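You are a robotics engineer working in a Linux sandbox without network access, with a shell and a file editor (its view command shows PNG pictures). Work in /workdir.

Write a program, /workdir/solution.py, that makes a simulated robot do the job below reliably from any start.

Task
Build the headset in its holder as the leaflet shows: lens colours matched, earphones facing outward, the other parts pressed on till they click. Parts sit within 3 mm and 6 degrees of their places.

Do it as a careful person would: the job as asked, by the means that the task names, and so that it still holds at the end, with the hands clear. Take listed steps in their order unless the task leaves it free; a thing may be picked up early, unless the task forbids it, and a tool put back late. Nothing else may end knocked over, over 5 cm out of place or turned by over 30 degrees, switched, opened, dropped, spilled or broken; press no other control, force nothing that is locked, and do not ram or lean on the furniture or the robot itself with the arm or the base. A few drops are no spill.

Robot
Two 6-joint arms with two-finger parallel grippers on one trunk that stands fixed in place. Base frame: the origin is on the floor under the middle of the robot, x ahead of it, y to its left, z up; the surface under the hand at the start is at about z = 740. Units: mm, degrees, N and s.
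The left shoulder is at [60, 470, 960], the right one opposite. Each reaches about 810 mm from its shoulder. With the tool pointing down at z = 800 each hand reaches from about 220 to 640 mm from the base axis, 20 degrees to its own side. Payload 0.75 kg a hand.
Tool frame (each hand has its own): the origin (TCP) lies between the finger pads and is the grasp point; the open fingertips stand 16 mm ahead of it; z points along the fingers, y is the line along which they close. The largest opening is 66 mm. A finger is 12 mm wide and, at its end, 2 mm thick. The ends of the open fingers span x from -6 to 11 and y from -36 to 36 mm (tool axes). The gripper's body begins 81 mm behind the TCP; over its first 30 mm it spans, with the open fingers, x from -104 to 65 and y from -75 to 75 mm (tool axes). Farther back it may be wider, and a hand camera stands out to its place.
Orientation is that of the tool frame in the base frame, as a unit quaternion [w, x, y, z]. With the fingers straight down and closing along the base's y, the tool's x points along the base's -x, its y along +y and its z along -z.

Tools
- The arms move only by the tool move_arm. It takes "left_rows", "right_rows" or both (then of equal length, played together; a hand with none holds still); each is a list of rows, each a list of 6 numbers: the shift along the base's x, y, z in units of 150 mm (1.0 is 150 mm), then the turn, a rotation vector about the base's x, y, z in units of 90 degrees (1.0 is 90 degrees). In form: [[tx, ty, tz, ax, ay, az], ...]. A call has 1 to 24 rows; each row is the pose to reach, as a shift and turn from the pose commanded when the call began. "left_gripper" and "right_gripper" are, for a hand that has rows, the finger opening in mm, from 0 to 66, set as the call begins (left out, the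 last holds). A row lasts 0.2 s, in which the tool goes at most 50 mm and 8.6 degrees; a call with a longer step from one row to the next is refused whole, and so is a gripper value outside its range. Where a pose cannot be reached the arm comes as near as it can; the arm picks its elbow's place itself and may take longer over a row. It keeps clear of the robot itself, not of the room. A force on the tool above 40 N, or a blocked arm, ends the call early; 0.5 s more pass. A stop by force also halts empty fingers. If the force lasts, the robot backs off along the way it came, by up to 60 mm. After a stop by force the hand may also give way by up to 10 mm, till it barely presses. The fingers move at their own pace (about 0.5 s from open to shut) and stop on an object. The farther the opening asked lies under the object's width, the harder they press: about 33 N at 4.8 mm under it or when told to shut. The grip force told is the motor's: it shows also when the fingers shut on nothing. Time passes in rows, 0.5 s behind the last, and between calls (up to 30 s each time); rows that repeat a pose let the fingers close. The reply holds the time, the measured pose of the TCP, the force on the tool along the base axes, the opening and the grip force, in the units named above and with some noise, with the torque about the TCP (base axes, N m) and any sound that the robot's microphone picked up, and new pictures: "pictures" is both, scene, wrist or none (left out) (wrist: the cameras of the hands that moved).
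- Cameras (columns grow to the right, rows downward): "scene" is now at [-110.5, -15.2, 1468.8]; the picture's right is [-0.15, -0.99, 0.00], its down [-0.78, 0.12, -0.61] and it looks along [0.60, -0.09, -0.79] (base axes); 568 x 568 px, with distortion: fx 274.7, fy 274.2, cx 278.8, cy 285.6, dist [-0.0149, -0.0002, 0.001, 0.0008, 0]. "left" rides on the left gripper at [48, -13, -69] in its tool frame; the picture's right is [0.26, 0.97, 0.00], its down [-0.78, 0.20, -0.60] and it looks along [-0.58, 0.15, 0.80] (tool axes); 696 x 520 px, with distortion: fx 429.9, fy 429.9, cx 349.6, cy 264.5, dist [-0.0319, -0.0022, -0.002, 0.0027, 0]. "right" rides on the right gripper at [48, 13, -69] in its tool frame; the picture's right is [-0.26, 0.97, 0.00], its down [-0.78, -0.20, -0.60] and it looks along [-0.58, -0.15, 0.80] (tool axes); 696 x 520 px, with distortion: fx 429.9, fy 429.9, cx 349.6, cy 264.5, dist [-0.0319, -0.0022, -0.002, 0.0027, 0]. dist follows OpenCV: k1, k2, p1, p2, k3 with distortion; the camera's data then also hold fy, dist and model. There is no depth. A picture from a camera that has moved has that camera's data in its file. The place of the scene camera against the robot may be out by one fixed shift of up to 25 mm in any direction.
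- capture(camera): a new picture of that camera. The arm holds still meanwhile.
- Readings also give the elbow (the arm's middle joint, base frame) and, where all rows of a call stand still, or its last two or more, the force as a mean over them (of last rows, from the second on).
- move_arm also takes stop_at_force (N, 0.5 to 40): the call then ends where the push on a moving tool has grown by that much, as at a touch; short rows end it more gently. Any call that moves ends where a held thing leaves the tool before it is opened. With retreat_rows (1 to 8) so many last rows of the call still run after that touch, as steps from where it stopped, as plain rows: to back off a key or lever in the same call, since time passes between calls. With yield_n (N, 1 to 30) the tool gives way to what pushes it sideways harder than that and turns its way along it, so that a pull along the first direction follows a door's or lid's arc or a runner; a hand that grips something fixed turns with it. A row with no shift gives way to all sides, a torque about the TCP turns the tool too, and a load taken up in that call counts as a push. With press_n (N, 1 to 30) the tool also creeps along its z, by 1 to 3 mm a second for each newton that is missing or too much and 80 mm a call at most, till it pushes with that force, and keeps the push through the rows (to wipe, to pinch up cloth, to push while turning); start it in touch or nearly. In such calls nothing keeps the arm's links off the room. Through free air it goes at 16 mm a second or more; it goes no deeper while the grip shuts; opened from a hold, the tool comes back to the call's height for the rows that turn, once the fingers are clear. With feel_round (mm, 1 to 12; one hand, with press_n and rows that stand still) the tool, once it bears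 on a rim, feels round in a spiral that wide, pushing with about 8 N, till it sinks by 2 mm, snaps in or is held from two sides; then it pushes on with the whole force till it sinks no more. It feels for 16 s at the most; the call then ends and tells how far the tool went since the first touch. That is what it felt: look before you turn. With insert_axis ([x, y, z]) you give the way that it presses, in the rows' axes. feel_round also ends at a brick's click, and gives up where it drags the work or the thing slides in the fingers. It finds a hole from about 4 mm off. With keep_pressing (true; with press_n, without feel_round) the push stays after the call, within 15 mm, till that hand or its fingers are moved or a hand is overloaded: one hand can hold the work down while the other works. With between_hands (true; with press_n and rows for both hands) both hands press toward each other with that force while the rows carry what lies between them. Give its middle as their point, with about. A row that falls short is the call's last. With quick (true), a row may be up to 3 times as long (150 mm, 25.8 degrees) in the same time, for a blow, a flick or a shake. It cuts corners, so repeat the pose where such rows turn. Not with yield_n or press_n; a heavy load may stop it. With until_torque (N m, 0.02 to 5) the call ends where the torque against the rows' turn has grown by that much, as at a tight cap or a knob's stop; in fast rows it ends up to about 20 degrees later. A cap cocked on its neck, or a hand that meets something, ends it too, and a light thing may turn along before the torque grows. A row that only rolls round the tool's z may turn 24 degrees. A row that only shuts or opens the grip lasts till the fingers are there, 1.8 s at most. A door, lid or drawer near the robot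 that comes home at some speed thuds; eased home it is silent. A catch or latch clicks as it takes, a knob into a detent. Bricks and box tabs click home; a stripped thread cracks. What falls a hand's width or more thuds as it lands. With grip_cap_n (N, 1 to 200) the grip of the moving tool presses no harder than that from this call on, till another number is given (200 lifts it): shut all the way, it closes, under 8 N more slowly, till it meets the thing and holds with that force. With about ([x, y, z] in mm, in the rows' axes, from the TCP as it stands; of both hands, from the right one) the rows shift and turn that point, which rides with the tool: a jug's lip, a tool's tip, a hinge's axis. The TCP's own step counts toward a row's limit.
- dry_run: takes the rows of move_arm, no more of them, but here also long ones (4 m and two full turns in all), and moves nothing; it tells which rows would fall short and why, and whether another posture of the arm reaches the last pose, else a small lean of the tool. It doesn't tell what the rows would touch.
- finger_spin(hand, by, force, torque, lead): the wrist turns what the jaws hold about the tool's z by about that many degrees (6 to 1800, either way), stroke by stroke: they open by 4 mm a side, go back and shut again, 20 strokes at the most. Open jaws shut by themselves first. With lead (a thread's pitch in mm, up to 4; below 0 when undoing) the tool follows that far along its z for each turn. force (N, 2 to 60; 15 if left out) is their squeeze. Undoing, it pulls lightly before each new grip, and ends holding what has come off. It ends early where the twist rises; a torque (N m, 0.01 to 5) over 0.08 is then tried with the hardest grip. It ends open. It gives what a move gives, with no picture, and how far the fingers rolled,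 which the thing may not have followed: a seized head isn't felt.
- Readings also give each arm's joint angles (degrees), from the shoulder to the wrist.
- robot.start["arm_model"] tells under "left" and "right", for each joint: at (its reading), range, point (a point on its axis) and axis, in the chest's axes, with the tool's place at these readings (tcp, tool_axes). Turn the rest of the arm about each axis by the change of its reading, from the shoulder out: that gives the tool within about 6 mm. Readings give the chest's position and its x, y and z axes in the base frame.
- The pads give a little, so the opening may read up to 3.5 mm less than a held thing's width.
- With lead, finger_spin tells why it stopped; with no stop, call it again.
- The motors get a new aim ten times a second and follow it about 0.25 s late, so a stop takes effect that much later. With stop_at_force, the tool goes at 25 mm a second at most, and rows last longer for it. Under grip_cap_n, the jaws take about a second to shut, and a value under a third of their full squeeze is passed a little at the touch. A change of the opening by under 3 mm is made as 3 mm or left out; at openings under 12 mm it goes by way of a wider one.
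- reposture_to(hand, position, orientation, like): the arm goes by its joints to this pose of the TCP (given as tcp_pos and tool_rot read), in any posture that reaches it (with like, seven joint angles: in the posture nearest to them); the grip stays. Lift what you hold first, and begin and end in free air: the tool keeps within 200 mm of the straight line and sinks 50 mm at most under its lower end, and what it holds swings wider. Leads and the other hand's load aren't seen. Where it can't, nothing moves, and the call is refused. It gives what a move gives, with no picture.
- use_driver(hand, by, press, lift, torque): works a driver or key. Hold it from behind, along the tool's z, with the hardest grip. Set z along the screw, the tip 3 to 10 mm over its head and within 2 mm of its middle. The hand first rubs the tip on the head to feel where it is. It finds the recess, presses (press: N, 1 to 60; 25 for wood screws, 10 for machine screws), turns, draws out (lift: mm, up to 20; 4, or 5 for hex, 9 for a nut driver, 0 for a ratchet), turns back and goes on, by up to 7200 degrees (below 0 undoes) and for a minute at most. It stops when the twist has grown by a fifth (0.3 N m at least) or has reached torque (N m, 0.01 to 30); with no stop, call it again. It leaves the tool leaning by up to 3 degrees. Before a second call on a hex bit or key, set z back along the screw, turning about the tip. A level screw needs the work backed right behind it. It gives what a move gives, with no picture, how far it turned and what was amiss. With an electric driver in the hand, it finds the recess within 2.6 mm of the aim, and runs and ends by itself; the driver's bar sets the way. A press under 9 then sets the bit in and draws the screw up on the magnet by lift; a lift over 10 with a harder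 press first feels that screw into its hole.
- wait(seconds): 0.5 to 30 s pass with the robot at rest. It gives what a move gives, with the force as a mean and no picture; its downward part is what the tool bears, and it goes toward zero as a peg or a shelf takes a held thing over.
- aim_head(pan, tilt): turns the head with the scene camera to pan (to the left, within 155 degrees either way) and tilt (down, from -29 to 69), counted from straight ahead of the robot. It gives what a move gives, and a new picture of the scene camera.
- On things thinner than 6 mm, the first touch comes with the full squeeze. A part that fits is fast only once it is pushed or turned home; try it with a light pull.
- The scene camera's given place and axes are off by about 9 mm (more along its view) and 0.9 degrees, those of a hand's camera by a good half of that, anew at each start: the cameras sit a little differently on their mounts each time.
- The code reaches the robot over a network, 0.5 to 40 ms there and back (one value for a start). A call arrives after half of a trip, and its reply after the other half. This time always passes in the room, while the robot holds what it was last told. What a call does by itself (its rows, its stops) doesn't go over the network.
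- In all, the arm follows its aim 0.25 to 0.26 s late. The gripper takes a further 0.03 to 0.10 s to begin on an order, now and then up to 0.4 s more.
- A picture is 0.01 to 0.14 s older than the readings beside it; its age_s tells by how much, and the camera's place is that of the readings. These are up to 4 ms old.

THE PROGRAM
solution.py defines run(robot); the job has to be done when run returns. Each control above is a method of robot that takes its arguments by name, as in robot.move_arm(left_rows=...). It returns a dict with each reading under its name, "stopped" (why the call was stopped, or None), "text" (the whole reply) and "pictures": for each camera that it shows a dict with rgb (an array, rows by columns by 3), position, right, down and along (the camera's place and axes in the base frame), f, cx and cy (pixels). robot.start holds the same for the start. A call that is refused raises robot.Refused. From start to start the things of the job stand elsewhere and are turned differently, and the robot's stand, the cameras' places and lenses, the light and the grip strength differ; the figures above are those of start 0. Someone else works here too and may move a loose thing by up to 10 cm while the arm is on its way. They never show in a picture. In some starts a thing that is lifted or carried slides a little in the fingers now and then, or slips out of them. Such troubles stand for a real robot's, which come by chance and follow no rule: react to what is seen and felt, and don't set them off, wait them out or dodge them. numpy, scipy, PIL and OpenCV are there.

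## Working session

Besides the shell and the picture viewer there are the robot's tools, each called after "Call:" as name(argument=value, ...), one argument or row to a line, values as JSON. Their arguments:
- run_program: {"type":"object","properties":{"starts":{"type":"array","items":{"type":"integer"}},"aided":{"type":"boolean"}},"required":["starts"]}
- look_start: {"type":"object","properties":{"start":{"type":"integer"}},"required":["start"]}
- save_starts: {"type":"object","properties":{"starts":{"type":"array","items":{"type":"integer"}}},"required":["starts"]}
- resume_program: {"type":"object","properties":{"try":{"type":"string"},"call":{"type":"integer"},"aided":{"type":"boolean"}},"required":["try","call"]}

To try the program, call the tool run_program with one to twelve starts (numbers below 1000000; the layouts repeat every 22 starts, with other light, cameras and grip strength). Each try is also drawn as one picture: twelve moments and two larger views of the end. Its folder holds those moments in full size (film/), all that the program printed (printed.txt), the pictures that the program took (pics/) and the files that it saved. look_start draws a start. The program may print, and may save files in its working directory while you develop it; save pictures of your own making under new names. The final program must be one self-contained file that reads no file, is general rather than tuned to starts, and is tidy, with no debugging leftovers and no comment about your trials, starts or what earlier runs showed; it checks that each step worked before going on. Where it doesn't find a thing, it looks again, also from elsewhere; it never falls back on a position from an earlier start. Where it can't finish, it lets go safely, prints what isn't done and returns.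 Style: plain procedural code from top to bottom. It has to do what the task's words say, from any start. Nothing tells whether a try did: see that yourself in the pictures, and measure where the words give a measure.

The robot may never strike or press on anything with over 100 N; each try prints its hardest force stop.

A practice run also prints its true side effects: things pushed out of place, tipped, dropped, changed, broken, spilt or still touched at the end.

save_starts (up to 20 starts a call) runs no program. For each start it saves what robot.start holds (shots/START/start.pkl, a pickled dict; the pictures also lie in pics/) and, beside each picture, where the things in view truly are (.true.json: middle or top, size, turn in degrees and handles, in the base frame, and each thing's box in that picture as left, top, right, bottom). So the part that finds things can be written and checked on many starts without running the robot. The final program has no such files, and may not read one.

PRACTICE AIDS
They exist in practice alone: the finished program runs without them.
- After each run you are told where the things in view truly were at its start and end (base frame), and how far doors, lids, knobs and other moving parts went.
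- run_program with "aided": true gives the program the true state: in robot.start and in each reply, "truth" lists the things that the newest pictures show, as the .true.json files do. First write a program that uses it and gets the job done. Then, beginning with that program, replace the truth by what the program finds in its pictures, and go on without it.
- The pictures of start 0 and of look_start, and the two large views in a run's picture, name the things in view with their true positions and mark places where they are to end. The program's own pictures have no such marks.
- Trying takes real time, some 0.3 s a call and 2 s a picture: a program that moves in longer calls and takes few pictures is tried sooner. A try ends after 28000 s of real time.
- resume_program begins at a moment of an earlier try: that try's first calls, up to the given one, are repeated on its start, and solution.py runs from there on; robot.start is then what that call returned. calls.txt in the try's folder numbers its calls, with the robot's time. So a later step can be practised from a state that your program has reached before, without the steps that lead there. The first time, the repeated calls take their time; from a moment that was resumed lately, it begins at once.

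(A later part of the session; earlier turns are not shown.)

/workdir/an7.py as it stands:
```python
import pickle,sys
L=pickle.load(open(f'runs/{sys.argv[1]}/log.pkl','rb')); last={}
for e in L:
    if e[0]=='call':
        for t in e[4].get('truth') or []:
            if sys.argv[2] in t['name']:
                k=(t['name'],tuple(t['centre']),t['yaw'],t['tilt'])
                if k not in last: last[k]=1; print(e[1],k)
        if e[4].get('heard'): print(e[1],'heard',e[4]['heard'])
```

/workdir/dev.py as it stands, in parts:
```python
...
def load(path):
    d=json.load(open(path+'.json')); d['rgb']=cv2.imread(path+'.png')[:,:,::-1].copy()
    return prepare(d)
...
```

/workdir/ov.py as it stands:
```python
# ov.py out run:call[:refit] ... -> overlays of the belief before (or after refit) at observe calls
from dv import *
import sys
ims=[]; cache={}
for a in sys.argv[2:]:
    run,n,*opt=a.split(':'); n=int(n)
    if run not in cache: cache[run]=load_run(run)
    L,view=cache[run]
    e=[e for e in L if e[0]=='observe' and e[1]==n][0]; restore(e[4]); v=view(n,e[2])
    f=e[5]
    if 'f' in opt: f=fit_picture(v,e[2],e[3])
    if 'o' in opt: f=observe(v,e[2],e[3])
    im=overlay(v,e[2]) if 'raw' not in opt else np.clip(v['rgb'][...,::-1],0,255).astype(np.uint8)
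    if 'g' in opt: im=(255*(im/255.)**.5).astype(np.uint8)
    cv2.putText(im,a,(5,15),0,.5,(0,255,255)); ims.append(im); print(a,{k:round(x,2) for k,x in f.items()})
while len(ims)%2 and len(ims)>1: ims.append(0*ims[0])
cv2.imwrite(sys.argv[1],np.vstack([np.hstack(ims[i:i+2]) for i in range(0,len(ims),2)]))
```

```bash
cd /workdir && for r in 014_start0 014_start2 014_start5 014_start21; do echo == $r; grep -E "hover|sink|seen|home|left \[" runs/$r/notes.txt | grep -v " obs " | cut -c1-200 | awk '/hover/{print; next} /snap/{print prev; print; next} /seen|left \[/{print} {prev=$0}' | head -36; done
```

```text
== 014_start0
[96 ] MARK hover nose guard
[104 ]   seen [ 0.68  0.9   0.82 -0.11  0.13 -0.39] [([414.0, -114.0, 801.0], 90.0, 1)] [([448.0, -114.0, 777.0], -90.0, 0)]
[106 191.7]   sink -0.2 12 [ 0.57  0.82  0.53 -0.01 -0.18 -0.22] [-3.7, -3.9, 12.8] 
[107 193.6]   sink -0.5 18 [ 0.55  0.5  -0.71 -0.22 -0.04 -0.03] [-5.0, -5.5, 19.3] snap
[112 ]   left [0.21 0.25 0.43 0.66 0.49 0.52] [([414.0, -114.0, 800.0], 91.0, 0)] [([448.0, -114.0, 777.0], -90.0, 0)]
[125 ] MARK hover blue lens barrel
[132 ]   seen [-0.66  0.07  4.1   0.15 -0.09  0.26] [([449.0, -82.0, 806.0], 78.0, 2)] [([446.0, -114.0, 777.0], -90.0, 0)]
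[136 232.7]   sink 1.9 24 [-0.71 -0.21  2.17  0.36 -0.29 -0.35] [10.0, -14.7, 13.9] 
[137 234.6]   sink 1.2 30 [-0.87 -0.04  0.05  0.37 -0.9  -0.27] [4.5, -8.9, 15.2] snap
[142 ]   left [ 0.06  0.57  0.37 -0.28 -0.39 -0.03] [([449.0, -82.0, 802.0], 77.0, 2)] [([446.0, -114.0, 777.0], -90.0, 0)]
[155 ] MARK hover orange lens barrel
[162 ]   seen [ 0.03  0.18  4.17 -0.25  0.01  0.21] [([450.0, -146.0, 805.0], 179.0, 1)] [([447.0, -114.0, 777.0], -90.0, 0)]
[164 271.5]   sink 2.7 12 [-0.11  0.08  2.67 -0.17 -0.06  0.21] [-5.0, -4.5, 12.2] 
[165 273.4]   sink 1.7 18 [-0.03  0.18  0.15 -0.26  0.06  0.31] [-2.6, -4.1, 17.1] snap
[170 ]   left [-0.15  0.08  0.36 -0.2   0.58 -0.05] [([451.0, -146.0, 801.0], 179.0, 0)] [([448.0, -114.0, 777.0], -90.0, 0)]
[182 ] MARK hover blue lens ring
[190 ]   seen [-0.28  0.72  2.78  0.07  0.14 -0.17] [([450.0, -81.0, 816.0], 177.0, 0)] [([447.0, -114.0, 777.0], -90.0, 0)]
[194 313.1]   sink 0.5 24 [-1.22  0.64  0.87  0.1   0.35 -0.08] [4.4, -6.2, 14.8] 
[195 315.0]   sink -0.1 30 [-1.56  0.11 -0.14 -0.21  0.35  0.07] [4.9, -6.9, 16.8] snap
[200 ]   left [ 0.04  0.21  0.62 -0.54 -0.7   0.05] [([449.0, -82.0, 814.0], 178.0, 1)] [([446.0, -114.0, 777.0], -90.0, 0)]
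[213 ] MARK hover orange lens ring
[220 ]   seen [-0.03  0.12  2.36 -0.13 -0.11  0.24] [([449.0, -146.0, 815.0], -36.0, 2)] [([446.0, -114.0, 777.0], -90.0, 0)]
[223 356.8]   sink 0.4 18 [ 0.18 -0.24  1.16 -0.02 -0.22 -0.06] [-3.8, -3.2, 17.2] 
[224 358.7]   sink 0.2 24 [ 0.01 -0.36  0.07 -0.15 -0.24 -0.11] [-4.5, -3.1, 20.6] snap
[229 ]   left [ 0.01  0.21  0.58 -0.08 -0.03  0.04] [([449.0, -146.0, 814.0], -36.0, 0)] [([446.0, -114.0, 777.0], -90.0, 0)]
[241 ] MARK hover face cushion
[249 ]   seen [ 0.01 -0.68  1.25 -0.35 -0.02  0.56] [([448.0, -114.0, 810.0], -90.0, 2)] [([448.0, -114.0, 777.0], -90.0, 0)]
[259 ]   left [-0.67 -0.5   0.75 -0.18 -0.16 -0.43] [([447.0, -115.0, 808.0], -91.0, 0)] [([447.0, -115.0, 777.0], -91.0, 0)]
[276 ] MARK hover left earphone
[284 ]   seen [ 1.82 -0.52 73.02 -0.56  0.08 -0.22] [([448.0, -23.0, 928.0], 90.0, 0), ([314.0, -343.0, 758.0], 162.0, 0)] [([447.0, -115.0, 777.0], -91.0, 0)]
[292 ]   left [ 0. -0.  0. -0.  0.  0.] [([539.0, 58.0, 752.0], -147.0, 90), ([314.0, -343.0, 758.0], 162.0, 0)] [([447.0, -115.0, 777.0], -91.0, 0)]
[304 ] MARK hover head band
[312 ]   seen [-1.76  1.18  4.32 -0.67  1.35  0.15] [([446.0, -112.0, 948.0], 90.0, 1)] [([447.0, -115.0, 777.0], -91.0, 0)]
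[315 485.1]   sink -0.3 12 [-0.19  0.35 -0.19  0.21  0.48 -0.4 ] [-5.0, -5.3, 16.1] 
[316 487.1]   sink -1.2 18 [-0.5   0.58 -0.91  0.35  0.61 -0.21] [-3.8, -5.6, 17.4] snap
[321 ]   left [-0. -0.  0. -0.  0.  0.] [([447.0, -114.0, 943.0], 90.0, 0)] [([447.0, -114.0, 777.0], -90.0, 0)]
== 014_start2
[74 ] MARK hover nose guard
[82 ]   seen [ 0.57  0.63  1.72  0.34 -0.24 -0.25] [([464.0, -114.0, 801.0], 90.0, 0)] [([498.0, -114.0, 777.0], -90.0, 0)]
[84 138.0]   sink 0.6 12 [ 0.33  0.68  1.05 -0.11 -0.14  0.03] [-2.3, -3.4, 12.4] 
[85 139.9]   sink 0.1 18 [ 0.68  0.17  0.11 -0.5  -0.33 -0.11] [-3.8, -4.2, 18.0] snap
[90 ]   left [0.29 0.13 0.52 0.59 0.2  0.23] [([464.0, -114.0, 800.0], 90.0, 0)] [([498.0, -114.0, 777.0], -90.0, 0)]
[102 ] MARK hover blue lens barrel
[110 ]   seen [-0.16  0.06  4.93 -0.23  0.24 -0.02] [([499.0, -84.0, 806.0], 15.0, 1)] [([496.0, -116.0, 777.0], -90.0, 0)]
[113 181.2]   sink 3.4 18 [-0.03  0.39  3.41  0.01 -0.52  0.27] [-5.2, -3.1, 13.8] 
[114 183.2]   sink 2.4 24 [ 0.15  0.33  0.2  -0.57 -0.44  0.44] [-4.1, -2.4, 17.2] snap
[119 ]   left [ 0.11  0.09 -0.03  0.66 -0.56 -0.01] [([499.0, -84.0, 801.0], 15.0, 1)] [([496.0, -116.0, 777.0], -90.0, 0)]
[133 ] MARK hover orange lens barrel
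[141 ]   seen [-0.83 -0.06  4.19 -0.02 -0.    0.04] [([501.0, -146.0, 805.0], -109.0, 2)] [([498.0, -114.0, 777.0], -90.0, 0)]
[143 218.6]   sink 2.8 12 [-0.93  0.06  1.82 -0.57 -0.05  0.29] [-6.0, -4.7, 10.6] 
[144 220.6]   sink 0.8 18 [-0.62  0.06  0.21 -0.28  0.02  0.29] [-3.0, -3.0, 17.2] snap
[149 ]   left [-0.43  0.01  0.26  0.03  0.5  -0.19] [([501.0, -146.0, 801.0], -109.0, 1)] [([498.0, -114.0, 777.0], -90.0, 0)]
[162 ] MARK hover blue lens ring
[170 ]   seen [ 0.26  0.16  2.68  0.28 -0.14  0.12] [([501.0, -82.0, 816.0], -7.0, 3)] [([498.0, -114.0, 777.0], -90.0, 0)]
[173 264.9]   sink 0.5 18 [-0.71 -0.8   0.91 -0.2  -0.41  0.04] [-1.2, -2.0, 15.7] 
[174 266.9]   sink -0.1 24 [-0.69 -0.49 -0.09 -0.53 -0.48  0.17] [-6.4, -5.8, 20.0] snap
[179 ]   left [-0.01  0.02  0.35  0.08 -0.03 -0.01] [([500.0, -84.0, 814.0], -7.0, 0)] [([497.0, -116.0, 777.0], -90.0, 0)]
[191 ] MARK hover orange lens ring
[198 ]   seen [-0.3   0.15  1.9   0.07 -0.51 -0.09] [([500.0, -147.0, 815.0], -87.0, 1)] [([497.0, -115.0, 777.0], -90.0, 0)]
[202 304.7]   sink -0.0 24 [-0.01 -0.48  0.7  -0.57 -0.46  0.28] [-4.2, -2.5, 21.1] 
[203 306.6]   sink -0.3 30 [-0.15 -0.21 -0.54 -0.53 -0.52  0.48] [-6.1, -4.1, 24.5] snap
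[208 ]   left [-0.09  0.03  0.62 -0.02 -0.2   0.  ] [([500.0, -148.0, 814.0], -87.0, 0)] [([497.0, -116.0, 777.0], -90.0, 0)]
[241 ] MARK hover face cushion
[249 ]   seen [ 0.64 -1.9   2.96 -0.07  0.2  -0.29] [([498.0, -114.0, 808.0], -90.0, 0)] [([498.0, -114.0, 777.0], -90.0, 0)]
[259 ]   left [-0.08 -0.61  0.59 -0.28 -0.17 -0.49] [([497.0, -114.0, 808.0], -90.0, 0)] [([498.0, -114.0, 777.0], -90.0, 0)]
[271 ] MARK hover left strap arm
[278 ]   seen [-2.11 -1.8  12.55 -0.16  0.77 -0.08] [([495.0, -30.0, 865.0], -89.0, 1), ([477.0, -293.0, 808.0], 0.0, 0)] [([497.0, -116.0, 777.0], -90.0, 0)]
[289 ]   left [ 0.08 -0.29  0.05 -0.51  0.36  1.17] [([498.0, -28.0, 853.0], -89.0, 0), ([477.0, -293.0, 808.0], 0.0, 0)] [([497.0, -115.0, 777.0], -90.0, 0)]
[307 ] MARK hover right earphone
[315 ]   seen [-1.84  3.1  76.75 -0.33  0.43 -0.14] [([448.0, -373.0, 758.0], 10.0, 0), ([496.0, -205.0, 931.0], -90.0, 1)] [([497.0, -115.0, 777.0], -90.0, 0)]
[323 ]   left [ 0.  0.  0.  0.  0. -0.] [([448.0, -373.0, 758.0], 10.0, 0), ([472.0, -251.0, 758.0], -120.0, 0)] [([497.0, -115.0, 777.0], -90.0, 0)]
[339 ] MARK hover head band
[347 ]   seen [ 0.2   1.97 15.6   0.3   0.03 -0.56] [([497.0, -114.0, 960.0], 89.0, 0)] [([497.0, -115.0, 777.0], -90.0, 0)]
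== 014_start5
[70 ] MARK hover nose guard
[78 ]   seen [-0.71  0.94  3.11  0.54 -0.09 -0.33] [([462.0, 36.0, 802.0], -90.0, 1)] [([496.0, 36.0, 777.0], -90.0, 0)]
[82 142.6]   sink 0.7 24 [-0.57  0.98  1.48  0.05  0.02 -0.36] [-0.3, -1.5, 14.4] 
[83 144.5]   sink 0.5 30 [-0.02  0.28  0.24  0.04 -0.2  -0.17] [5.9, -7.1, 18.6] snap
[88 ]   left [-0.36  0.84  0.56  1.84 -0.37 -0.35] [([462.0, 36.0, 800.0], -89.0, 0)] [([496.0, 36.0, 777.0], -90.0, 0)]
[100 ] MARK hover blue lens barrel
[107 ]   seen [ 1.89 -1.28  3.82 -0.22  0.12  0.16] [([501.0, 66.0, 805.0], 31.0, 1)] [([498.0, 34.0, 777.0], -90.0, 0)]
[109 175.3]   sink 2.6 12 [ 0.65 -0.52  3.13 -0.04 -0.11  0.22] [-0.9, -0.1, 6.2] 
[110 177.2]   sink 2.1 18 [ 0.85 -0.41  0.03 -0.03 -0.09  0.2 ] [8.0, -7.4, 11.5] snap
[115 ]   left [ 0.41 -0.32  0.17 -0.78 -0.46 -0.  ] [([500.0, 67.0, 801.0], 31.0, 1)] [([497.0, 35.0, 777.0], -90.0, 0)]
[127 ] MARK hover orange lens barrel
[135 ]   seen [ 0.51 -0.14  4.94 -0.23 -0.18 -0.44] [([499.0, 4.0, 806.0], 175.0, 1)] [([496.0, 36.0, 777.0], -90.0, 0)]
[139 216.9]   sink 2.6 24 [ 0.77 -0.08  2.46 -0.47  0.12  0.1 ] [-0.7, 1.0, 13.6] 
[140 218.8]   sink 1.5 30 [ 0.36 -0.23 -0.73 -0.32  0.04  0.24] [10.9, -12.7, 16.0] snap
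[145 ]   left [ 0.26  0.14 -0.18  0.34 -0.78 -0.05] [([499.0, 4.0, 801.0], 175.0, 0)] [([496.0, 36.0, 777.0], -90.0, 0)]
[158 ] MARK hover blue lens ring
[165 ]   seen [-0.06  0.17  2.04 -0.2  -0.33  0.32] [([500.0, 67.0, 815.0], 71.0, 1)] [([497.0, 35.0, 777.0], -90.0, 0)]
[169 255.6]   sink 0.3 24 [-0.98  0.49  1.02  0.08  0.37  0.01] [4.5, -3.6, 18.1] 
[170 257.5]   sink 0.0 30 [-0.6   0.09 -0.16 -0.33  0.38  0.23] [6.5, -6.4, 20.9] snap
[175 ]   left [-0.18 -0.15  0.53  0.04  0.08 -0.  ] [([499.0, 67.0, 814.0], 70.0, 0)] [([496.0, 35.0, 777.0], -90.0, 0)]
[188 ] MARK hover orange lens ring
[196 ]   seen [-0.26  0.5   5.77 -0.42 -0.26  0.19] [([500.0, 3.0, 819.0], 66.0, 0)] [([498.0, 34.0, 777.0], -90.0, 0)]
[199 301.3]   sink 0.6 18 [-1.72  1.59  1.03  0.15  0.56  0.03] [-0.7, -1.5, 12.5] 
[200 303.2]   sink 0.0 24 [-1.48  1.9  -0.13  0.32  0.35  0.11] [5.3, -6.9, 15.1] snap
[205 ]   left [-0.04 -0.09  0.13 -0.11 -0.14 -0.02] [([500.0, 3.0, 814.0], 65.0, 0)] [([497.0, 35.0, 777.0], -90.0, 0)]
== 014_start21
[77 ] MARK hover nose guard
[85 ]   seen [-0.37 -0.82  4.7  -0.32 -0.18  0.23] [([461.0, -67.0, 803.0], -90.0, 3)] [([496.0, -66.0, 777.0], -90.0, 0)]
[88 145.3]   sink 2.2 18 [ 1.39 -0.46  2.73  0.03 -0.2  -0.21] [-0.9, -3.6, 15.0] 
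[89 147.3]   sink 1.7 24 [ 1.35  0.05  1.6   0.25 -0.44 -0.08] [-0.7, -0.7, 17.7] snap
[94 ]   left [-0.11 -0.68  0.31 -1.79  0.15  0.38] [([463.0, -66.0, 800.0], -90.0, 0)] [([497.0, -66.0, 777.0], -90.0, 0)]
[107 ] MARK hover blue lens barrel
[115 ]   seen [-0.31  0.81  6.17 -0.16  0.23  0.07] [([499.0, -32.0, 807.0], 16.0, 2)] [([496.0, -64.0, 777.0], -90.0, 0)]
[130 ]   seen [-1.68  1.05  3.72 -0.53  0.05 -0.03] [([497.0, -31.0, 806.0], 16.0, 6)] [([496.0, -64.0, 778.0], -90.0, 2)]
[140 ]   left [-0.62  0.61  0.76 -1.89 -3.02 -0.06] [([498.0, -32.0, 804.0], 16.0, 7)] [([496.0, -64.0, 777.0], -90.0, 0)]
[155 ] MARK hover orange lens barrel
[162 ]   seen [ 0.1   0.69  5.   -0.24  0.05  0.11] [([499.0, -98.0, 806.0], -69.0, 2)] [([496.0, -66.0, 777.0], -90.0, 0)]
[165 264.0]   sink 3.0 18 [ 0.36  0.81  3.04  0.26 -0.16 -0.07] [-3.0, -2.9, 16.3] 
[166 265.9]   sink 2.0 24 [ 0.17  0.68  0.15  0.28 -0.02 -0.11] [-3.1, -3.8, 18.1] snap
[171 ]   left [-0.04  0.    0.09  0.05 -0.68  0.06] [([499.0, -98.0, 801.0], -70.0, 1)] [([496.0, -66.0, 777.0], -90.0, 0)]
[182 ] MARK hover blue lens ring
[189 ]   seen [-1.91  2.12  5.93  0.02 -0.97 -0.04] [([499.0, -31.0, 819.0], 119.0, 1)] [([498.0, -65.0, 777.0], -90.0, 0)]
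[191 296.0]   sink 4.5 12 [-1.32  0.67  3.36 -0.43 -0.21  0.26] [-0.8, -1.9, 9.9] 
[192 298.0]   sink 2.4 18 [-0.44  0.02  2.12 -0.11 -0.18  0.13] [-2.8, -2.4, 15.3] snap
[197 ]   left [-0.47  0.56  1.48 -0.1   0.41 -0.02] [([500.0, -33.0, 816.0], 119.0, 1)] [([498.0, -66.0, 777.0], -90.0, 0)]
[212 ] MARK hover orange lens ring
[220 ]   seen [ 0.18  0.56  2.17  0.11 -0.13  0.24] [([501.0, -97.0, 815.0], 143.0, 1)] [([498.0, -65.0, 777.0], -90.0, 0)]
[222 340.0]   sink 1.1 12 [-0.87 -0.05  1.73 -0.07 -0.08 -0.04] [-5.7, -3.8, 9.1] 
[223 341.9]   sink 0.7 18 [-0.98 -0.4   0.26 -0.2   0.1  -0.06] [-5.9, -4.4, 15.4] snap
[228 ]   left [ 0.28  0.11  0.55 -0.1  -0.16  0.02] [([500.0, -98.0, 814.0], 143.0, 0)] [([497.0, -66.0, 777.0], -90.0, 0)]
```

```bash
cd /workdir && python3 - <<'E'
import pickle
L=pickle.load(open('runs/014_start2/log.pkl','rb'))
seen={}
for e in L:
    if e[0]=='call':
        for t in e[4].get('truth') or []:
            if t['name'] not in seen: seen[t['name']]=t; print(t)
        if e[4].get('heard') and e[1]<90: print(e[4]['text'][:600])
E
python3 an7.py 014_start2 'cushion' | tail -14;  python3 an7.py 014_start0 'cushion' | tail -14; python3 an7.py 014_start2 'strap arm' | grep -v heard
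```

```text
{'name': 'earphone', 'centre': [448.0, -373.0, 758.0], 'size': [24.0, 34.0, 36.0], 'yaw': 10.0, 'tilt': 0, 'foot_top_z': [740.0, 776.0]}
{'name': 'nose guard', 'centre': [394.0, -74.0, 747.0], 'size': [22.0, 14.0, 24.0], 'yaw': -19.0, 'tilt': 90, 'foot_top_z': [740.0, 754.0]}
{'name': 'blue lens barrel', 'centre': [364.0, -5.0, 753.0], 'size': [42.0, 42.0, 26.0], 'yaw': -45.0, 'tilt': 0, 'foot_top_z': [740.0, 766.0]}
{'name': 'orange lens barrel', 'centre': [290.0, 25.0, 753.0], 'size': [42.0, 42.0, 26.0], 'yaw': -110.0, 'tilt': 0, 'foot_top_z': [740.0, 766.0]}
{'name': 'blue lens ring', 'centre': [381.0, -135.0, 745.0], 'size': [46.0, 46.0, 11.0], 'yaw': -68.0, 'tilt': 0, 'foot_top_z': [740.0, 751.0]}
{'name': 'orange lens ring', 'centre': [293.0, -44.0, 745.0], 'size': [46.0, 46.0, 11.0], 'yaw': -86.0, 'tilt': 0, 'foot_top_z': [740.0, 751.0]}
{'name': 'face cushion', 'centre': [595.0, 156.0, 759.0], 'size': [148.0, 92.0, 38.0], 'yaw': 32.0, 'tilt': 0, 'foot_top_z': [740.0, 778.0]}
{'name': 'strap arm', 'centre': [417.0, -293.0, 808.0], 'size': [12.0, 30.0, 128.0], 'yaw': 0.0, 'tilt': 0, 'foot_top_z': [744.0, 872.0]}
{'name': 'head band', 'centre': [534.0, -424.0, 761.0], 'size': [187.0, 46.0, 86.0], 'yaw': 98.0, 'tilt': 83, 'foot_top_z': [732.0, 789.0]}
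{'name': 'strap dial', 'centre': [311.0, -270.0, 747.0], 'size': [34.0, 34.0, 14.0], 'yaw': 61.0, 'tilt': 0, 'foot_top_z': [740.0, 754.0]}
{'name': 'headset body', 'centre': [497.0, -115.0, 777.0], 'size': [196.0, 102.0, 58.0], 'yaw': -90.0, 'tilt': 0, 'foot_top_z': [748.0, 806.0]}
{'name': 'leaflet', 'centre': [765.0, -249.0, 873.0], 'size': [420.0, 193.0, 265.0], 'yaw': -74.0, 'tilt': 0, 'foot_top_z': [740.0, 1005.0]}
{'name': 'short divider', 'centre': [557.0, -680.0, 766.0], 'size': [111.0, 4.0, 44.0], 'yaw': -90.0, 'tilt': 0, 'foot_top_z': [744.0, 788.0]}
{'name': 'long divider', 'centre': [637.0, -680.0, 766.0], 'size': [169.0, 4.0, 44.0], 'yaw': -90.0, 'tilt': 0, 'foot_top_z': [744.0, 788.0]}
clock: 139.9
left_tcp_pos: [351.4, 497.9, 1091.2]
left_tool_rot: [0.044, -0.044, 0.998, 0.003]
left_ft_force: [0.0, 0.0, -0.4]
left_ft_torque: [0.01, 0.02, 0.03]
left_gripper_width: 65.9
left_gripper_force: 0.0
left_joint angles: [-5.4, -15.6, 0.0, 100.8, 0.0, 89.9, -0.5]
left_elbow: [36.9, 467.8, 1265.2]
right_tcp_pos: [462.2, -108.4, 815.2]
right_tool_rot: [0.009, -0.672, 0.739, 0.035]
right_ft_force: [-3.8, -4.2, 18.0]
right_ft_torque: [-0.05, -0.11, 0.07]
right_gripper_width: 13.1
right_gripper_force: 33.2
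right_joint angles: [40.5, 46.4, 0.0, 65.0, 4.4, 67.8, -45.8]
right_elbow: [257.0, -
242 ('face cushion', (494.0, -117.0, 817.0), -89.0, 4)
244 ('face cushion', (496.0, -117.0, 811.0), -90.0, 3)
245 ('face cushion', (497.0, -115.0, 816.0), -90.0, 3)
246 ('face cushion', (497.0, -116.0, 809.0), -89.0, 1)
247 ('face cushion', (498.0, -113.0, 809.0), -90.0, 1)
248 ('face cushion', (498.0, -114.0, 808.0), -90.0, 0)
252 ('face cushion', (498.0, -114.0, 808.0), -90.0, 1)
258 ('face cushion', (497.0, -114.0, 808.0), -90.0, 0)
276 ('face cushion', (496.0, -116.0, 808.0), -89.0, 0)
277 ('face cushion', (496.0, -116.0, 808.0), -90.0, 0)
279 ('face cushion', (496.0, -116.0, 809.0), -90.0, 0)
285 ('face cushion', (497.0, -115.0, 808.0), -90.0, 0)
352 ('face cushion', (497.0, -115.0, 809.0), -90.0, 0)
353 ('face cushion', (497.0, -114.0, 811.0), -90.0, 1)
250 ('face cushion', (447.0, -115.0, 809.0), -91.0, 1)
251 ('face cushion', (447.0, -114.0, 808.0), -91.0, 0)
252 ('face cushion', (448.0, -114.0, 808.0), -91.0, 0)
253 ('face cushion', (448.0, -114.0, 808.0), -91.0, 1)
254 ('face cushion', (448.0, -114.0, 808.0), -90.0, 1)
255 ('face cushion', (446.0, -115.0, 809.0), -91.0, 0)
257 ('face cushion', (447.0, -115.0, 808.0), -91.0, 0)
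290 heard thud
313 ('face cushion', (446.0, -115.0, 808.0), -90.0, 0)
314 ('face cushion', (446.0, -114.0, 808.0), -90.0, 0)
316 heard snap
341 ('face cushion', (447.0, -114.0, 808.0), -90.0, 0)
347 heard snap
348 ('face cushion', (447.0, -114.0, 808.0), -89.0, 0)
0 ('strap arm', (417.0, -293.0, 808.0), 0.0, 0)
0 ('strap arm', (477.0, -293.0, 808.0), 0.0, 0)
267 ('strap arm', (417.0, -295.0, 846.0), 0.0, 1)
269 ('strap arm', (496.0, -154.0, 952.0), 158.0, 40)
270 ('strap arm', (495.0, -28.0, 895.0), -89.0, 0)
272 ('strap arm', (494.0, -33.0, 873.0), -89.0, 8)
274 ('strap arm', (494.0, -31.0, 873.0), -89.0, 9)
275 ('strap arm', (492.0, -33.0, 867.0), -90.0, 8)
276 ('strap arm', (490.0, -36.0, 864.0), -89.0, 9)
277 ('strap arm', (495.0, -30.0, 865.0), -89.0, 1)
279 ('strap arm', (494.0, -30.0, 858.0), -89.0, 1)
280 ('strap arm', (494.0, -29.0, 853.0), -90.0, 2)
281 ('strap arm', (494.0, -29.0, 853.0), -89.0, 2)
282 ('strap arm', (494.0, -28.0, 853.0), -89.0, 2)
285 ('strap arm', (495.0, -28.0, 853.0), -89.0, 2)
287 ('strap arm', (498.0, -28.0, 853.0), -89.0, 1)
288 ('strap arm', (498.0, -28.0, 853.0), -89.0, 0)
293 ('strap arm', (470.0, -293.0, 808.0), 0.0, 7)
294 ('strap arm', (484.0, -293.0, 808.0), 0.0, 7)
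321 ('strap arm', (497.0, -28.0, 853.0), -89.0, 0)
344 ('strap arm', (497.0, -29.0, 853.0), -88.0, 1)
345 ('strap arm', (499.0, -27.0, 853.0), -89.0, 2)
346 ('strap arm', (500.0, -27.0, 853.0), -89.0, 3)
348 ('strap arm', (500.0, -29.0, 853.0), -90.0, 3)
349 ('strap arm', (500.0, -27.0, 853.0), -90.0, 3)
350 ('strap arm', (500.0, -28.0, 853.0), -90.0, 3)
351 ('strap arm', (500.0, -25.0, 853.0), -90.0, 4)
352 ('strap arm', (500.0, -24.0, 853.0), -90.0, 5)
353 ('strap arm', (500.0, -22.0, 853.0), -90.0, 6)
354 ('strap arm', (498.0, -24.0, 853.0), -90.0, 4)
356 ('strap arm', (495.0, -29.0, 853.0), -90.0, 3)
357 ('strap arm', (498.0, -26.0, 853.0), -90.0, 1)
358 ('strap arm', (497.0, -27.0, 853.0), -90.0, 0)
```

View /workdir/start0/pics/000_scene.png

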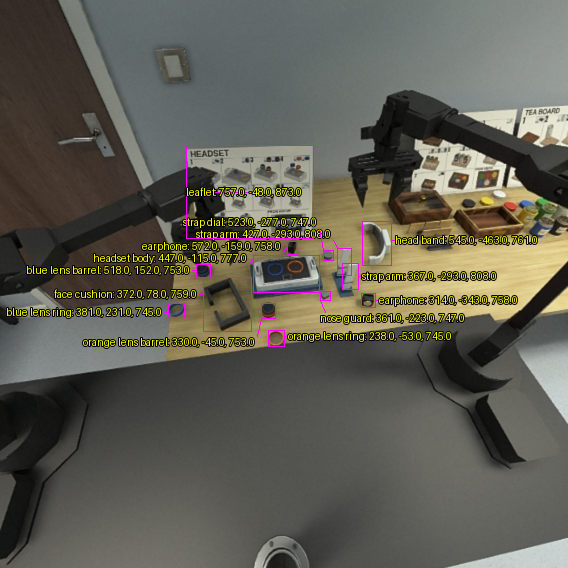

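```bash
cd /workdir && cat > an8.py <<'E'
import pickle,sys
L=pickle.load(open(f'runs/{sys.argv[1]}/log.pkl','rb')); last={}
a,b=int(sys.argv[3]),int(sys.argv[4])
for e in L:
    if e[0]=='call' and a<=e[1]<=b:
        ts=[(t['centre'],t['yaw'],t['tilt'],t['foot_top_z']) for t in e[4].get('truth') or [] if sys.argv[2] in t['name']]
        bd=[(t['centre'],t['tilt'],t['foot_top_z']) for t in e[4].get('truth') or [] if 'body' in t['name']]
        print(e[1],e[2][:4],ts[:2],bd,e[4].get('heard',''),e[4].get('right_ft_force',''))
E
python3 an8.py 014_start2 'cushion' 245 260;python3 an8.py 014_start2 'strap arm' 276 290 | cut -c1-220; python3 an8.py 014_start2 'nose' 80 90; python3 an8.py 014_start0 'band' 310 321
```

```text
245 move [([497.0, -115.0, 816.0], -90.0, 3, [793.0, 839.0])] [([497.0, -116.0, 777.0], 0, [748.0, 806.0])]  [3.9, 2.1, -1.1]
246 move [([497.0, -116.0, 809.0], -89.0, 1, [788.0, 830.0])] [([496.0, -116.0, 777.0], 0, [748.0, 806.0])]  [-3.0, -1.6, 4.3]
247 move [([498.0, -113.0, 809.0], -90.0, 1, [788.0, 831.0])] [([498.0, -114.0, 777.0], 0, [748.0, 806.0])]  [1.6, -0.6, 9.4]
248 move [([498.0, -114.0, 808.0], -90.0, 0, [789.0, 827.0])] [([498.0, -114.0, 777.0], 0, [748.0, 806.0])]  [8.1, 4.3, 5.1]
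249 capt [([498.0, -114.0, 808.0], -90.0, 0, [789.0, 827.0])] [([498.0, -114.0, 777.0], 0, [748.0, 806.0])]  
250 move [([498.0, -114.0, 808.0], -90.0, 0, [789.0, 828.0])] [([498.0, -114.0, 777.0], 0, [748.0, 806.0])]  [-10.9, -7.7, 7.8]
251 move [([498.0, -114.0, 808.0], -90.0, 0, [789.0, 827.0])] [([498.0, -114.0, 777.0], 0, [748.0, 806.0])]  [-7.4, -6.6, 12.9]
252 move [([498.0, -114.0, 808.0], -90.0, 1, [788.0, 827.0])] [([498.0, -114.0, 777.0], 0, [748.0, 806.0])]  [-7.6, -5.3, 16.8]
253 move [([498.0, -114.0, 808.0], -90.0, 1, [788.0, 828.0])] [([498.0, -114.0, 777.0], 0, [748.0, 806.0])]  [-7.2, -5.1, 23.3]
254 move [([498.0, -114.0, 808.0], -90.0, 1, [788.0, 828.0])] [([498.0, -114.0, 777.0], 0, [748.0, 806.0])]  [-6.8, -4.7, 27.9]
255 move [([498.0, -114.0, 808.0], -90.0, 0, [789.0, 828.0])] [([498.0, -114.0, 777.0], 0, [748.0, 806.0])]  [-11.7, -8.0, 6.3]
256 capt [([498.0, -114.0, 808.0], -90.0, 0, [789.0, 828.0])] [([498.0, -114.0, 777.0], 0, [748.0, 806.0])]  
257 move [([498.0, -114.0, 808.0], -90.0, 0, [789.0, 827.0])] [([498.0, -114.0, 777.0], 0, [748.0, 806.0])]  [-3.6, -3.4, 1.0]
258 move [([497.0, -114.0, 808.0], -90.0, 0, [789.0, 827.0])] [([498.0, -114.0, 777.0], 0, [748.0, 806.0])]  [-1.3, 0.3, -3.7]
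259 capt [([497.0, -114.0, 808.0], -90.0, 0, [789.0, 827.0])] [([498.0, -114.0, 777.0], 0, [748.0, 806.0])]  
260 move [([497.0, -114.0, 808.0], -90.0, 0, [789.0, 827.0])] [([498.0, -114.0, 777.0], 0, [748.0, 806.0])]  [0.0, -0.2, 1.6]
276 move [([490.0, -36.0, 864.0], -89.0, 9, [799.0, 930.0]), ([477.0, -293.0, 808.0], 0.0, 0, [744.0, 872.0])] [([497.0, -116.0, 777.0], 0, [748.0, 806.0])]  [9.0, 10.3, -1.9]
277 move [([495.0, -30.0, 865.0], -89.0, 1, [801.0, 929.0]), ([477.0, -293.0, 808.0], 0.0, 0, [744.0, 872.0])] [([497.0, -116.0, 777.0], 0, [748.0, 806.0])]  [-6.1, -6.3, -1.0]
278 capt [([495.0, -30.0, 865.0], -89.0, 1, [801.0, 929.0]), ([477.0, -293.0, 808.0], 0.0, 0, [744.0, 872.0])] [([497.0, -116.0, 777.0], 0, [748.0, 806.0])]  
279 move [([494.0, -30.0, 858.0], -89.0, 1, [794.0, 923.0]), ([477.0, -293.0, 808.0], 0.0, 0, [744.0, 872.0])] [([497.0, -116.0, 777.0], 0, [748.0, 806.0])]  [-5.2, -7.6, -1.7]
280 move [([494.0, -29.0, 853.0], -90.0, 2, [789.0, 918.0]), ([477.0, -293.0, 808.0], 0.0, 0, [744.0, 872.0])] [([497.0, -116.0, 777.0], 0, [748.0, 806.0])]  [-6.1, -8.6, -0.2]
281 move [([494.0, -29.0, 853.0], -89.0, 2, [789.0, 918.0]), ([477.0, -293.0, 808.0], 0.0, 0, [744.0, 872.0])] [([497.0, -116.0, 777.0], 0, [748.0, 806.0])]  [-5.3, -6.3, 12.1]
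282 move [([494.0, -28.0, 853.0], -89.0, 2, [789.0, 918.0]), ([477.0, -293.0, 808.0], 0.0, 0, [744.0, 872.0])] [([497.0, -116.0, 777.0], 0, [748.0, 806.0])]  [-4.0, -5.7, 17.0]
283 move [([494.0, -29.0, 853.0], -89.0, 2, [788.0, 917.0]), ([477.0, -293.0, 808.0], 0.0, 0, [744.0, 872.0])] [([497.0, -116.0, 777.0], 0, [748.0, 806.0])]  [-5.9, -6.3, 21.0]
284 move [([494.0, -29.0, 853.0], -89.0, 2, [788.0, 917.0]), ([477.0, -293.0, 808.0], 0.0, 0, [744.0, 872.0])] [([497.0, -116.0, 777.0], 0, [748.0, 806.0])]  [-4.2, -5.0, 23.9]
285 move [([495.0, -28.0, 853.0], -89.0, 2, [789.0, 918.0]), ([477.0, -293.0, 808.0], 0.0, 0, [744.0, 872.0])] [([497.0, -115.0, 777.0], 0, [748.0, 806.0])]  [-6.5, -8.4, 1.4]
286 capt [([495.0, -28.0, 853.0], -89.0, 2, [789.0, 918.0]), ([477.0, -293.0, 808.0], 0.0, 0, [744.0, 872.0])] [([497.0, -115.0, 777.0], 0, [748.0, 806.0])]  
287 move [([498.0, -28.0, 853.0], -89.0, 1, [789.0, 918.0]), ([477.0, -293.0, 808.0], 0.0, 0, [744.0, 872.0])] [([497.0, -115.0, 777.0], 0, [748.0, 806.0])]  [-7.6, -8.6, 0.1]
288 move [([498.0, -28.0, 853.0], -89.0, 0, [789.0, 917.0]), ([477.0, -293.0, 808.0], 0.0, 0, [744.0, 872.0])] [([497.0, -115.0, 777.0], 0, [748.0, 806.0])]  [8.5, 10.2, -0.2]
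289 capt [([498.0, -28.0, 853.0], -89.0, 0, [789.0, 917.0]), ([477.0, -293.0, 808.0], 0.0, 0, [744.0, 872.0])] [([497.0, -115.0, 777.0], 0, [748.0, 806.0])]  
290 move [([498.0, -28.0, 853.0], -89.0, 0, [789.0, 917.0]), ([477.0, -293.0, 808.0], 0.0, 0, [744.0, 872.0])] [([497.0, -115.0, 777.0], 0, [748.0, 806.0])]  [5.6, 4.1, 3.7]
80 move [([465.0, -113.0, 802.0], 90.0, 9, [788.0, 816.0])] [([498.0, -114.0, 777.0], 0, [748.0, 806.0])]  [-11.7, -10.9, 5.9]
81 move [([464.0, -114.0, 801.0], 90.0, 0, [789.0, 813.0])] [([498.0, -114.0, 777.0], 0, [748.0, 806.0])]  [4.9, 4.8, 3.2]
82 capt [([464.0, -114.0, 801.0], 90.0, 0, [789.0, 813.0])] [([498.0, -114.0, 777.0], 0, [748.0, 806.0])]  
83 move [([463.0, -114.0, 801.0], 90.0, 1, [789.0, 813.0])] [([498.0, -114.0, 777.0], 0, [748.0, 806.0])]  [-3.4, -3.6, 7.6]
84 move [([464.0, -114.0, 801.0], 90.0, 1, [789.0, 813.0])] [([498.0, -114.0, 777.0], 0, [748.0, 806.0])]  [-2.3, -3.4, 12.4]
85 move [([464.0, -114.0, 800.0], 90.0, 0, [788.0, 812.0])] [([498.0, -114.0, 777.0], 0, [748.0, 806.0])] snap [-3.8, -4.2, 18.0]
86 move [([464.0, -114.0, 800.0], 90.0, 0, [788.0, 812.0])] [([498.0, -114.0, 777.0], 0, [748.0, 806.0])]  [-6.9, -6.6, 4.9]
87 capt [([464.0, -114.0, 800.0], 90.0, 0, [788.0, 812.0])] [([498.0, -114.0, 777.0], 0, [748.0, 806.0])]  
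88 move [([464.0, -114.0, 800.0], 90.0, 0, [788.0, 812.0])] [([498.0, -114.0, 777.0], 0, [748.0, 806.0])]  [-6.8, -7.2, 2.9]
89 move [([464.0, -114.0, 800.0], 90.0, 0, [788.0, 812.0])] [([498.0, -114.0, 777.0], 0, [748.0, 806.0])]  [0.6, -1.1, -3.2]
90 capt [([464.0, -114.0, 800.0], 90.0, 0, [788.0, 812.0])] [([498.0, -114.0, 777.0], 0, [748.0, 806.0])]  
310 move [([443.0, -112.0, 952.0], 90.0, 6, [906.0, 997.0])] [([447.0, -115.0, 777.0], 0, [748.0, 806.0])]  [-3.2, -5.2, 0.5]
311 move [([446.0, -112.0, 948.0], 90.0, 1, [903.0, 992.0])] [([447.0, -115.0, 777.0], 0, [748.0, 806.0])]  [-0.4, -0.3, -5.8]
312 capt [([446.0, -112.0, 948.0], 90.0, 1, [903.0, 992.0])] [([447.0, -115.0, 777.0], 0, [748.0, 806.0])]  
313 move [([446.0, -115.0, 945.0], 90.0, 1, [902.0, 989.0])] [([446.0, -114.0, 777.0], 0, [748.0, 806.0])]  [1.0, 2.5, -5.3]
314 move [([446.0, -114.0, 944.0], 90.0, 0, [901.0, 988.0])] [([446.0, -114.0, 777.0], 0, [748.0, 806.0])]  [-0.7, -1.4, -2.6]
315 move [([447.0, -114.0, 944.0], 90.0, 0, [901.0, 987.0])] [([446.0, -114.0, 777.0], 0, [748.0, 806.0])]  [-5.0, -5.3, 16.1]
316 move [([446.0, -114.0, 943.0], 90.0, 0, [900.0, 986.0])] [([446.0, -114.0, 777.0], 0, [748.0, 806.0])] snap [-3.8, -5.6, 17.4]
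317 move [([447.0, -114.0, 943.0], 90.0, 0, [900.0, 986.0])] [([447.0, -114.0, 777.0], 0, [748.0, 806.0])]  [-0.8, -0.1, 1.1]
318 capt [([447.0, -114.0, 943.0], 90.0, 0, [900.0, 986.0])] [([447.0, -114.0, 777.0], 0, [748.0, 806.0])]  
319 move [([447.0, -114.0, 943.0], 90.0, 0, [900.0, 986.0])] [([447.0, -114.0, 777.0], 0, [748.0, 806.0])]  [-0.5, -1.2, 1.6]
320 move [([447.0, -114.0, 943.0], 90.0, 0, [900.0, 986.0])] [([447.0, -114.0, 777.0], 0, [748.0, 806.0])]  [2.3, 5.2, -3.2]
321 capt [([447.0, -114.0, 943.0], 90.0, 0, [900.0, 986.0])] [([447.0, -114.0, 777.0], 0, [748.0, 806.0])]  
```

```bash
cd /workdir
grep " obs " runs/014_start2/notes.txt | sed -n '/^\[25[0-9]/,$p' | cut -c1-260 | head -30; OMP_NUM_THREADS=1 python3 ov.py v/a.png 014_start2:261:raw 014_start2:292:raw 014_start2:292:f 014_start2:278:f
```

```text
[256 ] obs right camera {'blue lens ring': 0.79, 'face cushion': 0.42, 'holder': 0.48, 'nose guard': 0.54, 'orange lens ri': 0.46, 'right strap ar': 0.62, 'body': 0.37, 'blue lens barr': 0.3}
[259 ] obs right camera {'body': 0.6, 'face cushion': 0.54, 'blue lens ring': 0.81, 'holder': 0.6, 'head band': 0.66, 'orange lens ri': 0.65, 'nose guard': 0.68, 'right strap ar': 0.7, 'left earphone': 0.83, 'orange lens ba': 0.23, 'blue lens barr': 0.39}
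[261 ] obs right camera {'right strap ar': 0.74, 'holder': 0.83, 'left strap arm': 0.68, 'strap dial': 0.82, 'head band': 0.66, 'right earphone': 0.81}
[263 ] obs right camera {'right strap ar': 0.76, 'left strap arm': 0.58, 'holder': 0.83, 'strap dial': 0.81, 'right earphone': 0.83}
[268 ] obs right camera {'right strap ar': 0.78, 'head band': 0.5, 'left strap arm': 0.59, 'holder': 0.81, 'strap dial': 0.83}
[271 ] obs right camera {'face cushion': 0.62, 'body': 0.63, 'left strap arm': 0.57, 'blue lens ring': 0.68, 'orange lens ri': 0.76, 'nose guard': 0.57, 'holder': 0.65, 'blue lens barr': 0.25, 'orange lens ba': 0.34}
[273 ] obs right camera {'body': 0.64, 'face cushion': 0.62, 'left strap arm': 0.58, 'blue lens ring': 0.8, 'nose guard': 0.63, 'orange lens ri': 0.75, 'holder': 0.62, 'orange lens ba': 0.55, 'blue lens barr': 0.28}
[278 ] obs right camera {'body': 0.56, 'blue lens ring': 0.7, 'face cushion': 0.55, 'orange lens ri': 0.75, 'holder': 0.65, 'nose guard': 0.68, 'orange lens ba': 0.45, 'left strap arm': 0.07, 'blue lens barr': 0.28}
[286 ] obs right camera {'body': 0.6, 'blue lens ring': 0.72, 'face cushion': 0.61, 'holder': 0.77, 'nose guard': 0.66, 'orange lens ba': 0.51, 'left strap arm': 0.2, 'blue lens barr': 0.3}
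[289 ] obs right camera {'body': 0.71, 'face cushion': 0.59, 'blue lens ring': 0.72, 'left strap arm': 0.75, 'orange lens ri': 0.78, 'holder': 0.83, 'nose guard': 0.59, 'orange lens ba': 0.44, 'blue lens barr': 0.35}
[292 ] obs right camera {'holder': 0.72, 'left earphone': 0.83, 'strap dial': 0.76, 'right strap ar': 0.42, 'head band': 0.34}
[295 ] obs right camera {'holder': 0.73, 'right earphone': 0.76, 'left earphone': 0.86}
[297 ] obs right camera {'holder': 0.77, 'right earphone': 0.75}
[305 ] obs right camera {'holder': 0.74, 'right earphone': 0.74}
[307 ] obs right camera {'right earphone': 0.64, 'face cushion': 0.56, 'body': 0.6, 'left strap arm': 0.73, 'holder': 0.76}
[309 ] obs right camera {'right earphone': 0.56, 'body': 0.6, 'left strap arm': 0.61, 'holder': 0.83, 'orange lens ri': 0.82, 'face cushion': 0.41}
[315 ] obs right camera {'right earphone': 0.63, 'face cushion': 0.45, 'body': 0.62, 'left strap arm': 0.63, 'holder': 0.77, 'blue lens ring': 0.83, 'blue lens barr': 0.49}
[320 ] obs right camera {'body': 0.71, 'face cushion': 0.64, 'right earphone': 0.69, 'holder': 0.65, 'blue lens ring': 0.81, 'orange lens ri': 0.83, 'blue lens barr': 0.66, 'left strap arm': 0.64, 'orange lens ba': 0.42}
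[323 ] obs right camera {'face cushion': 0.44, 'body': 0.7, 'holder': 0.76, 'orange lens ri': 0.81, 'blue lens ring': 0.81, 'left strap arm': 0.65, 'orange lens ba': 0.48, 'blue lens barr': 0.54, 'nose guard': 0.59, 'right earphone': 0.26}
[325 ] obs right camera {'head band': 0.55, 'left earphone': 0.72}
[327 ] obs right camera {'head band': 0.5}
[335 ] obs right camera {'head band': 0.44}
[339 ] obs right camera {'head band': 0.48}
[341 ] obs right camera {'head band': 0.44}
[347 ] obs right camera {'head band': 0.47}
[355 ] obs right camera {'face cushion': 0.79, 'head band': 0.11}
[358 ] obs right camera {'head band': 0.12, 'face cushion': 0.09, 'orange lens ri': 0.1, 'orange lens ba': 0.06}
[361 ] obs right camera {'holder': 0.71, 'strap dial': 0.67, 'body': 0.55}
[363 ] obs right camera {'holder': 0.77, 'strap dial': 0.63}
[370 ] obs right camera {'holder': 0.72, 'strap dial': 0.67}
014_start2:261:raw {'right strap arm': 0.74, 'holder': 0.83, 'left strap arm': 0.68, 'strap dial': 0.82, 'head band': 0.66, 'right earphone': 0.81}
014_start2:292:raw {'holder': 0.72, 'left earphone': 0.83, 'strap dial': 0.76, 'right strap arm': 0.42, 'head band': 0.34}
014_start2:292:f {'holder': 0.71, 'right strap arm': 0.42, 'head band': 0.34, 'left earphone': 0.83, 'strap dial': 0.76}
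014_start2:278:f {'body': 0.56, 'blue lens ring': 0.7, 'face cushion': 0.55, 'left strap arm': 0.07, 'blue lens barrel': 0.28, 'orange lens ring': 0.75, 'holder': 0.65, 'nose guard': 0.69, 'orange lens barrel': 0.46}
```

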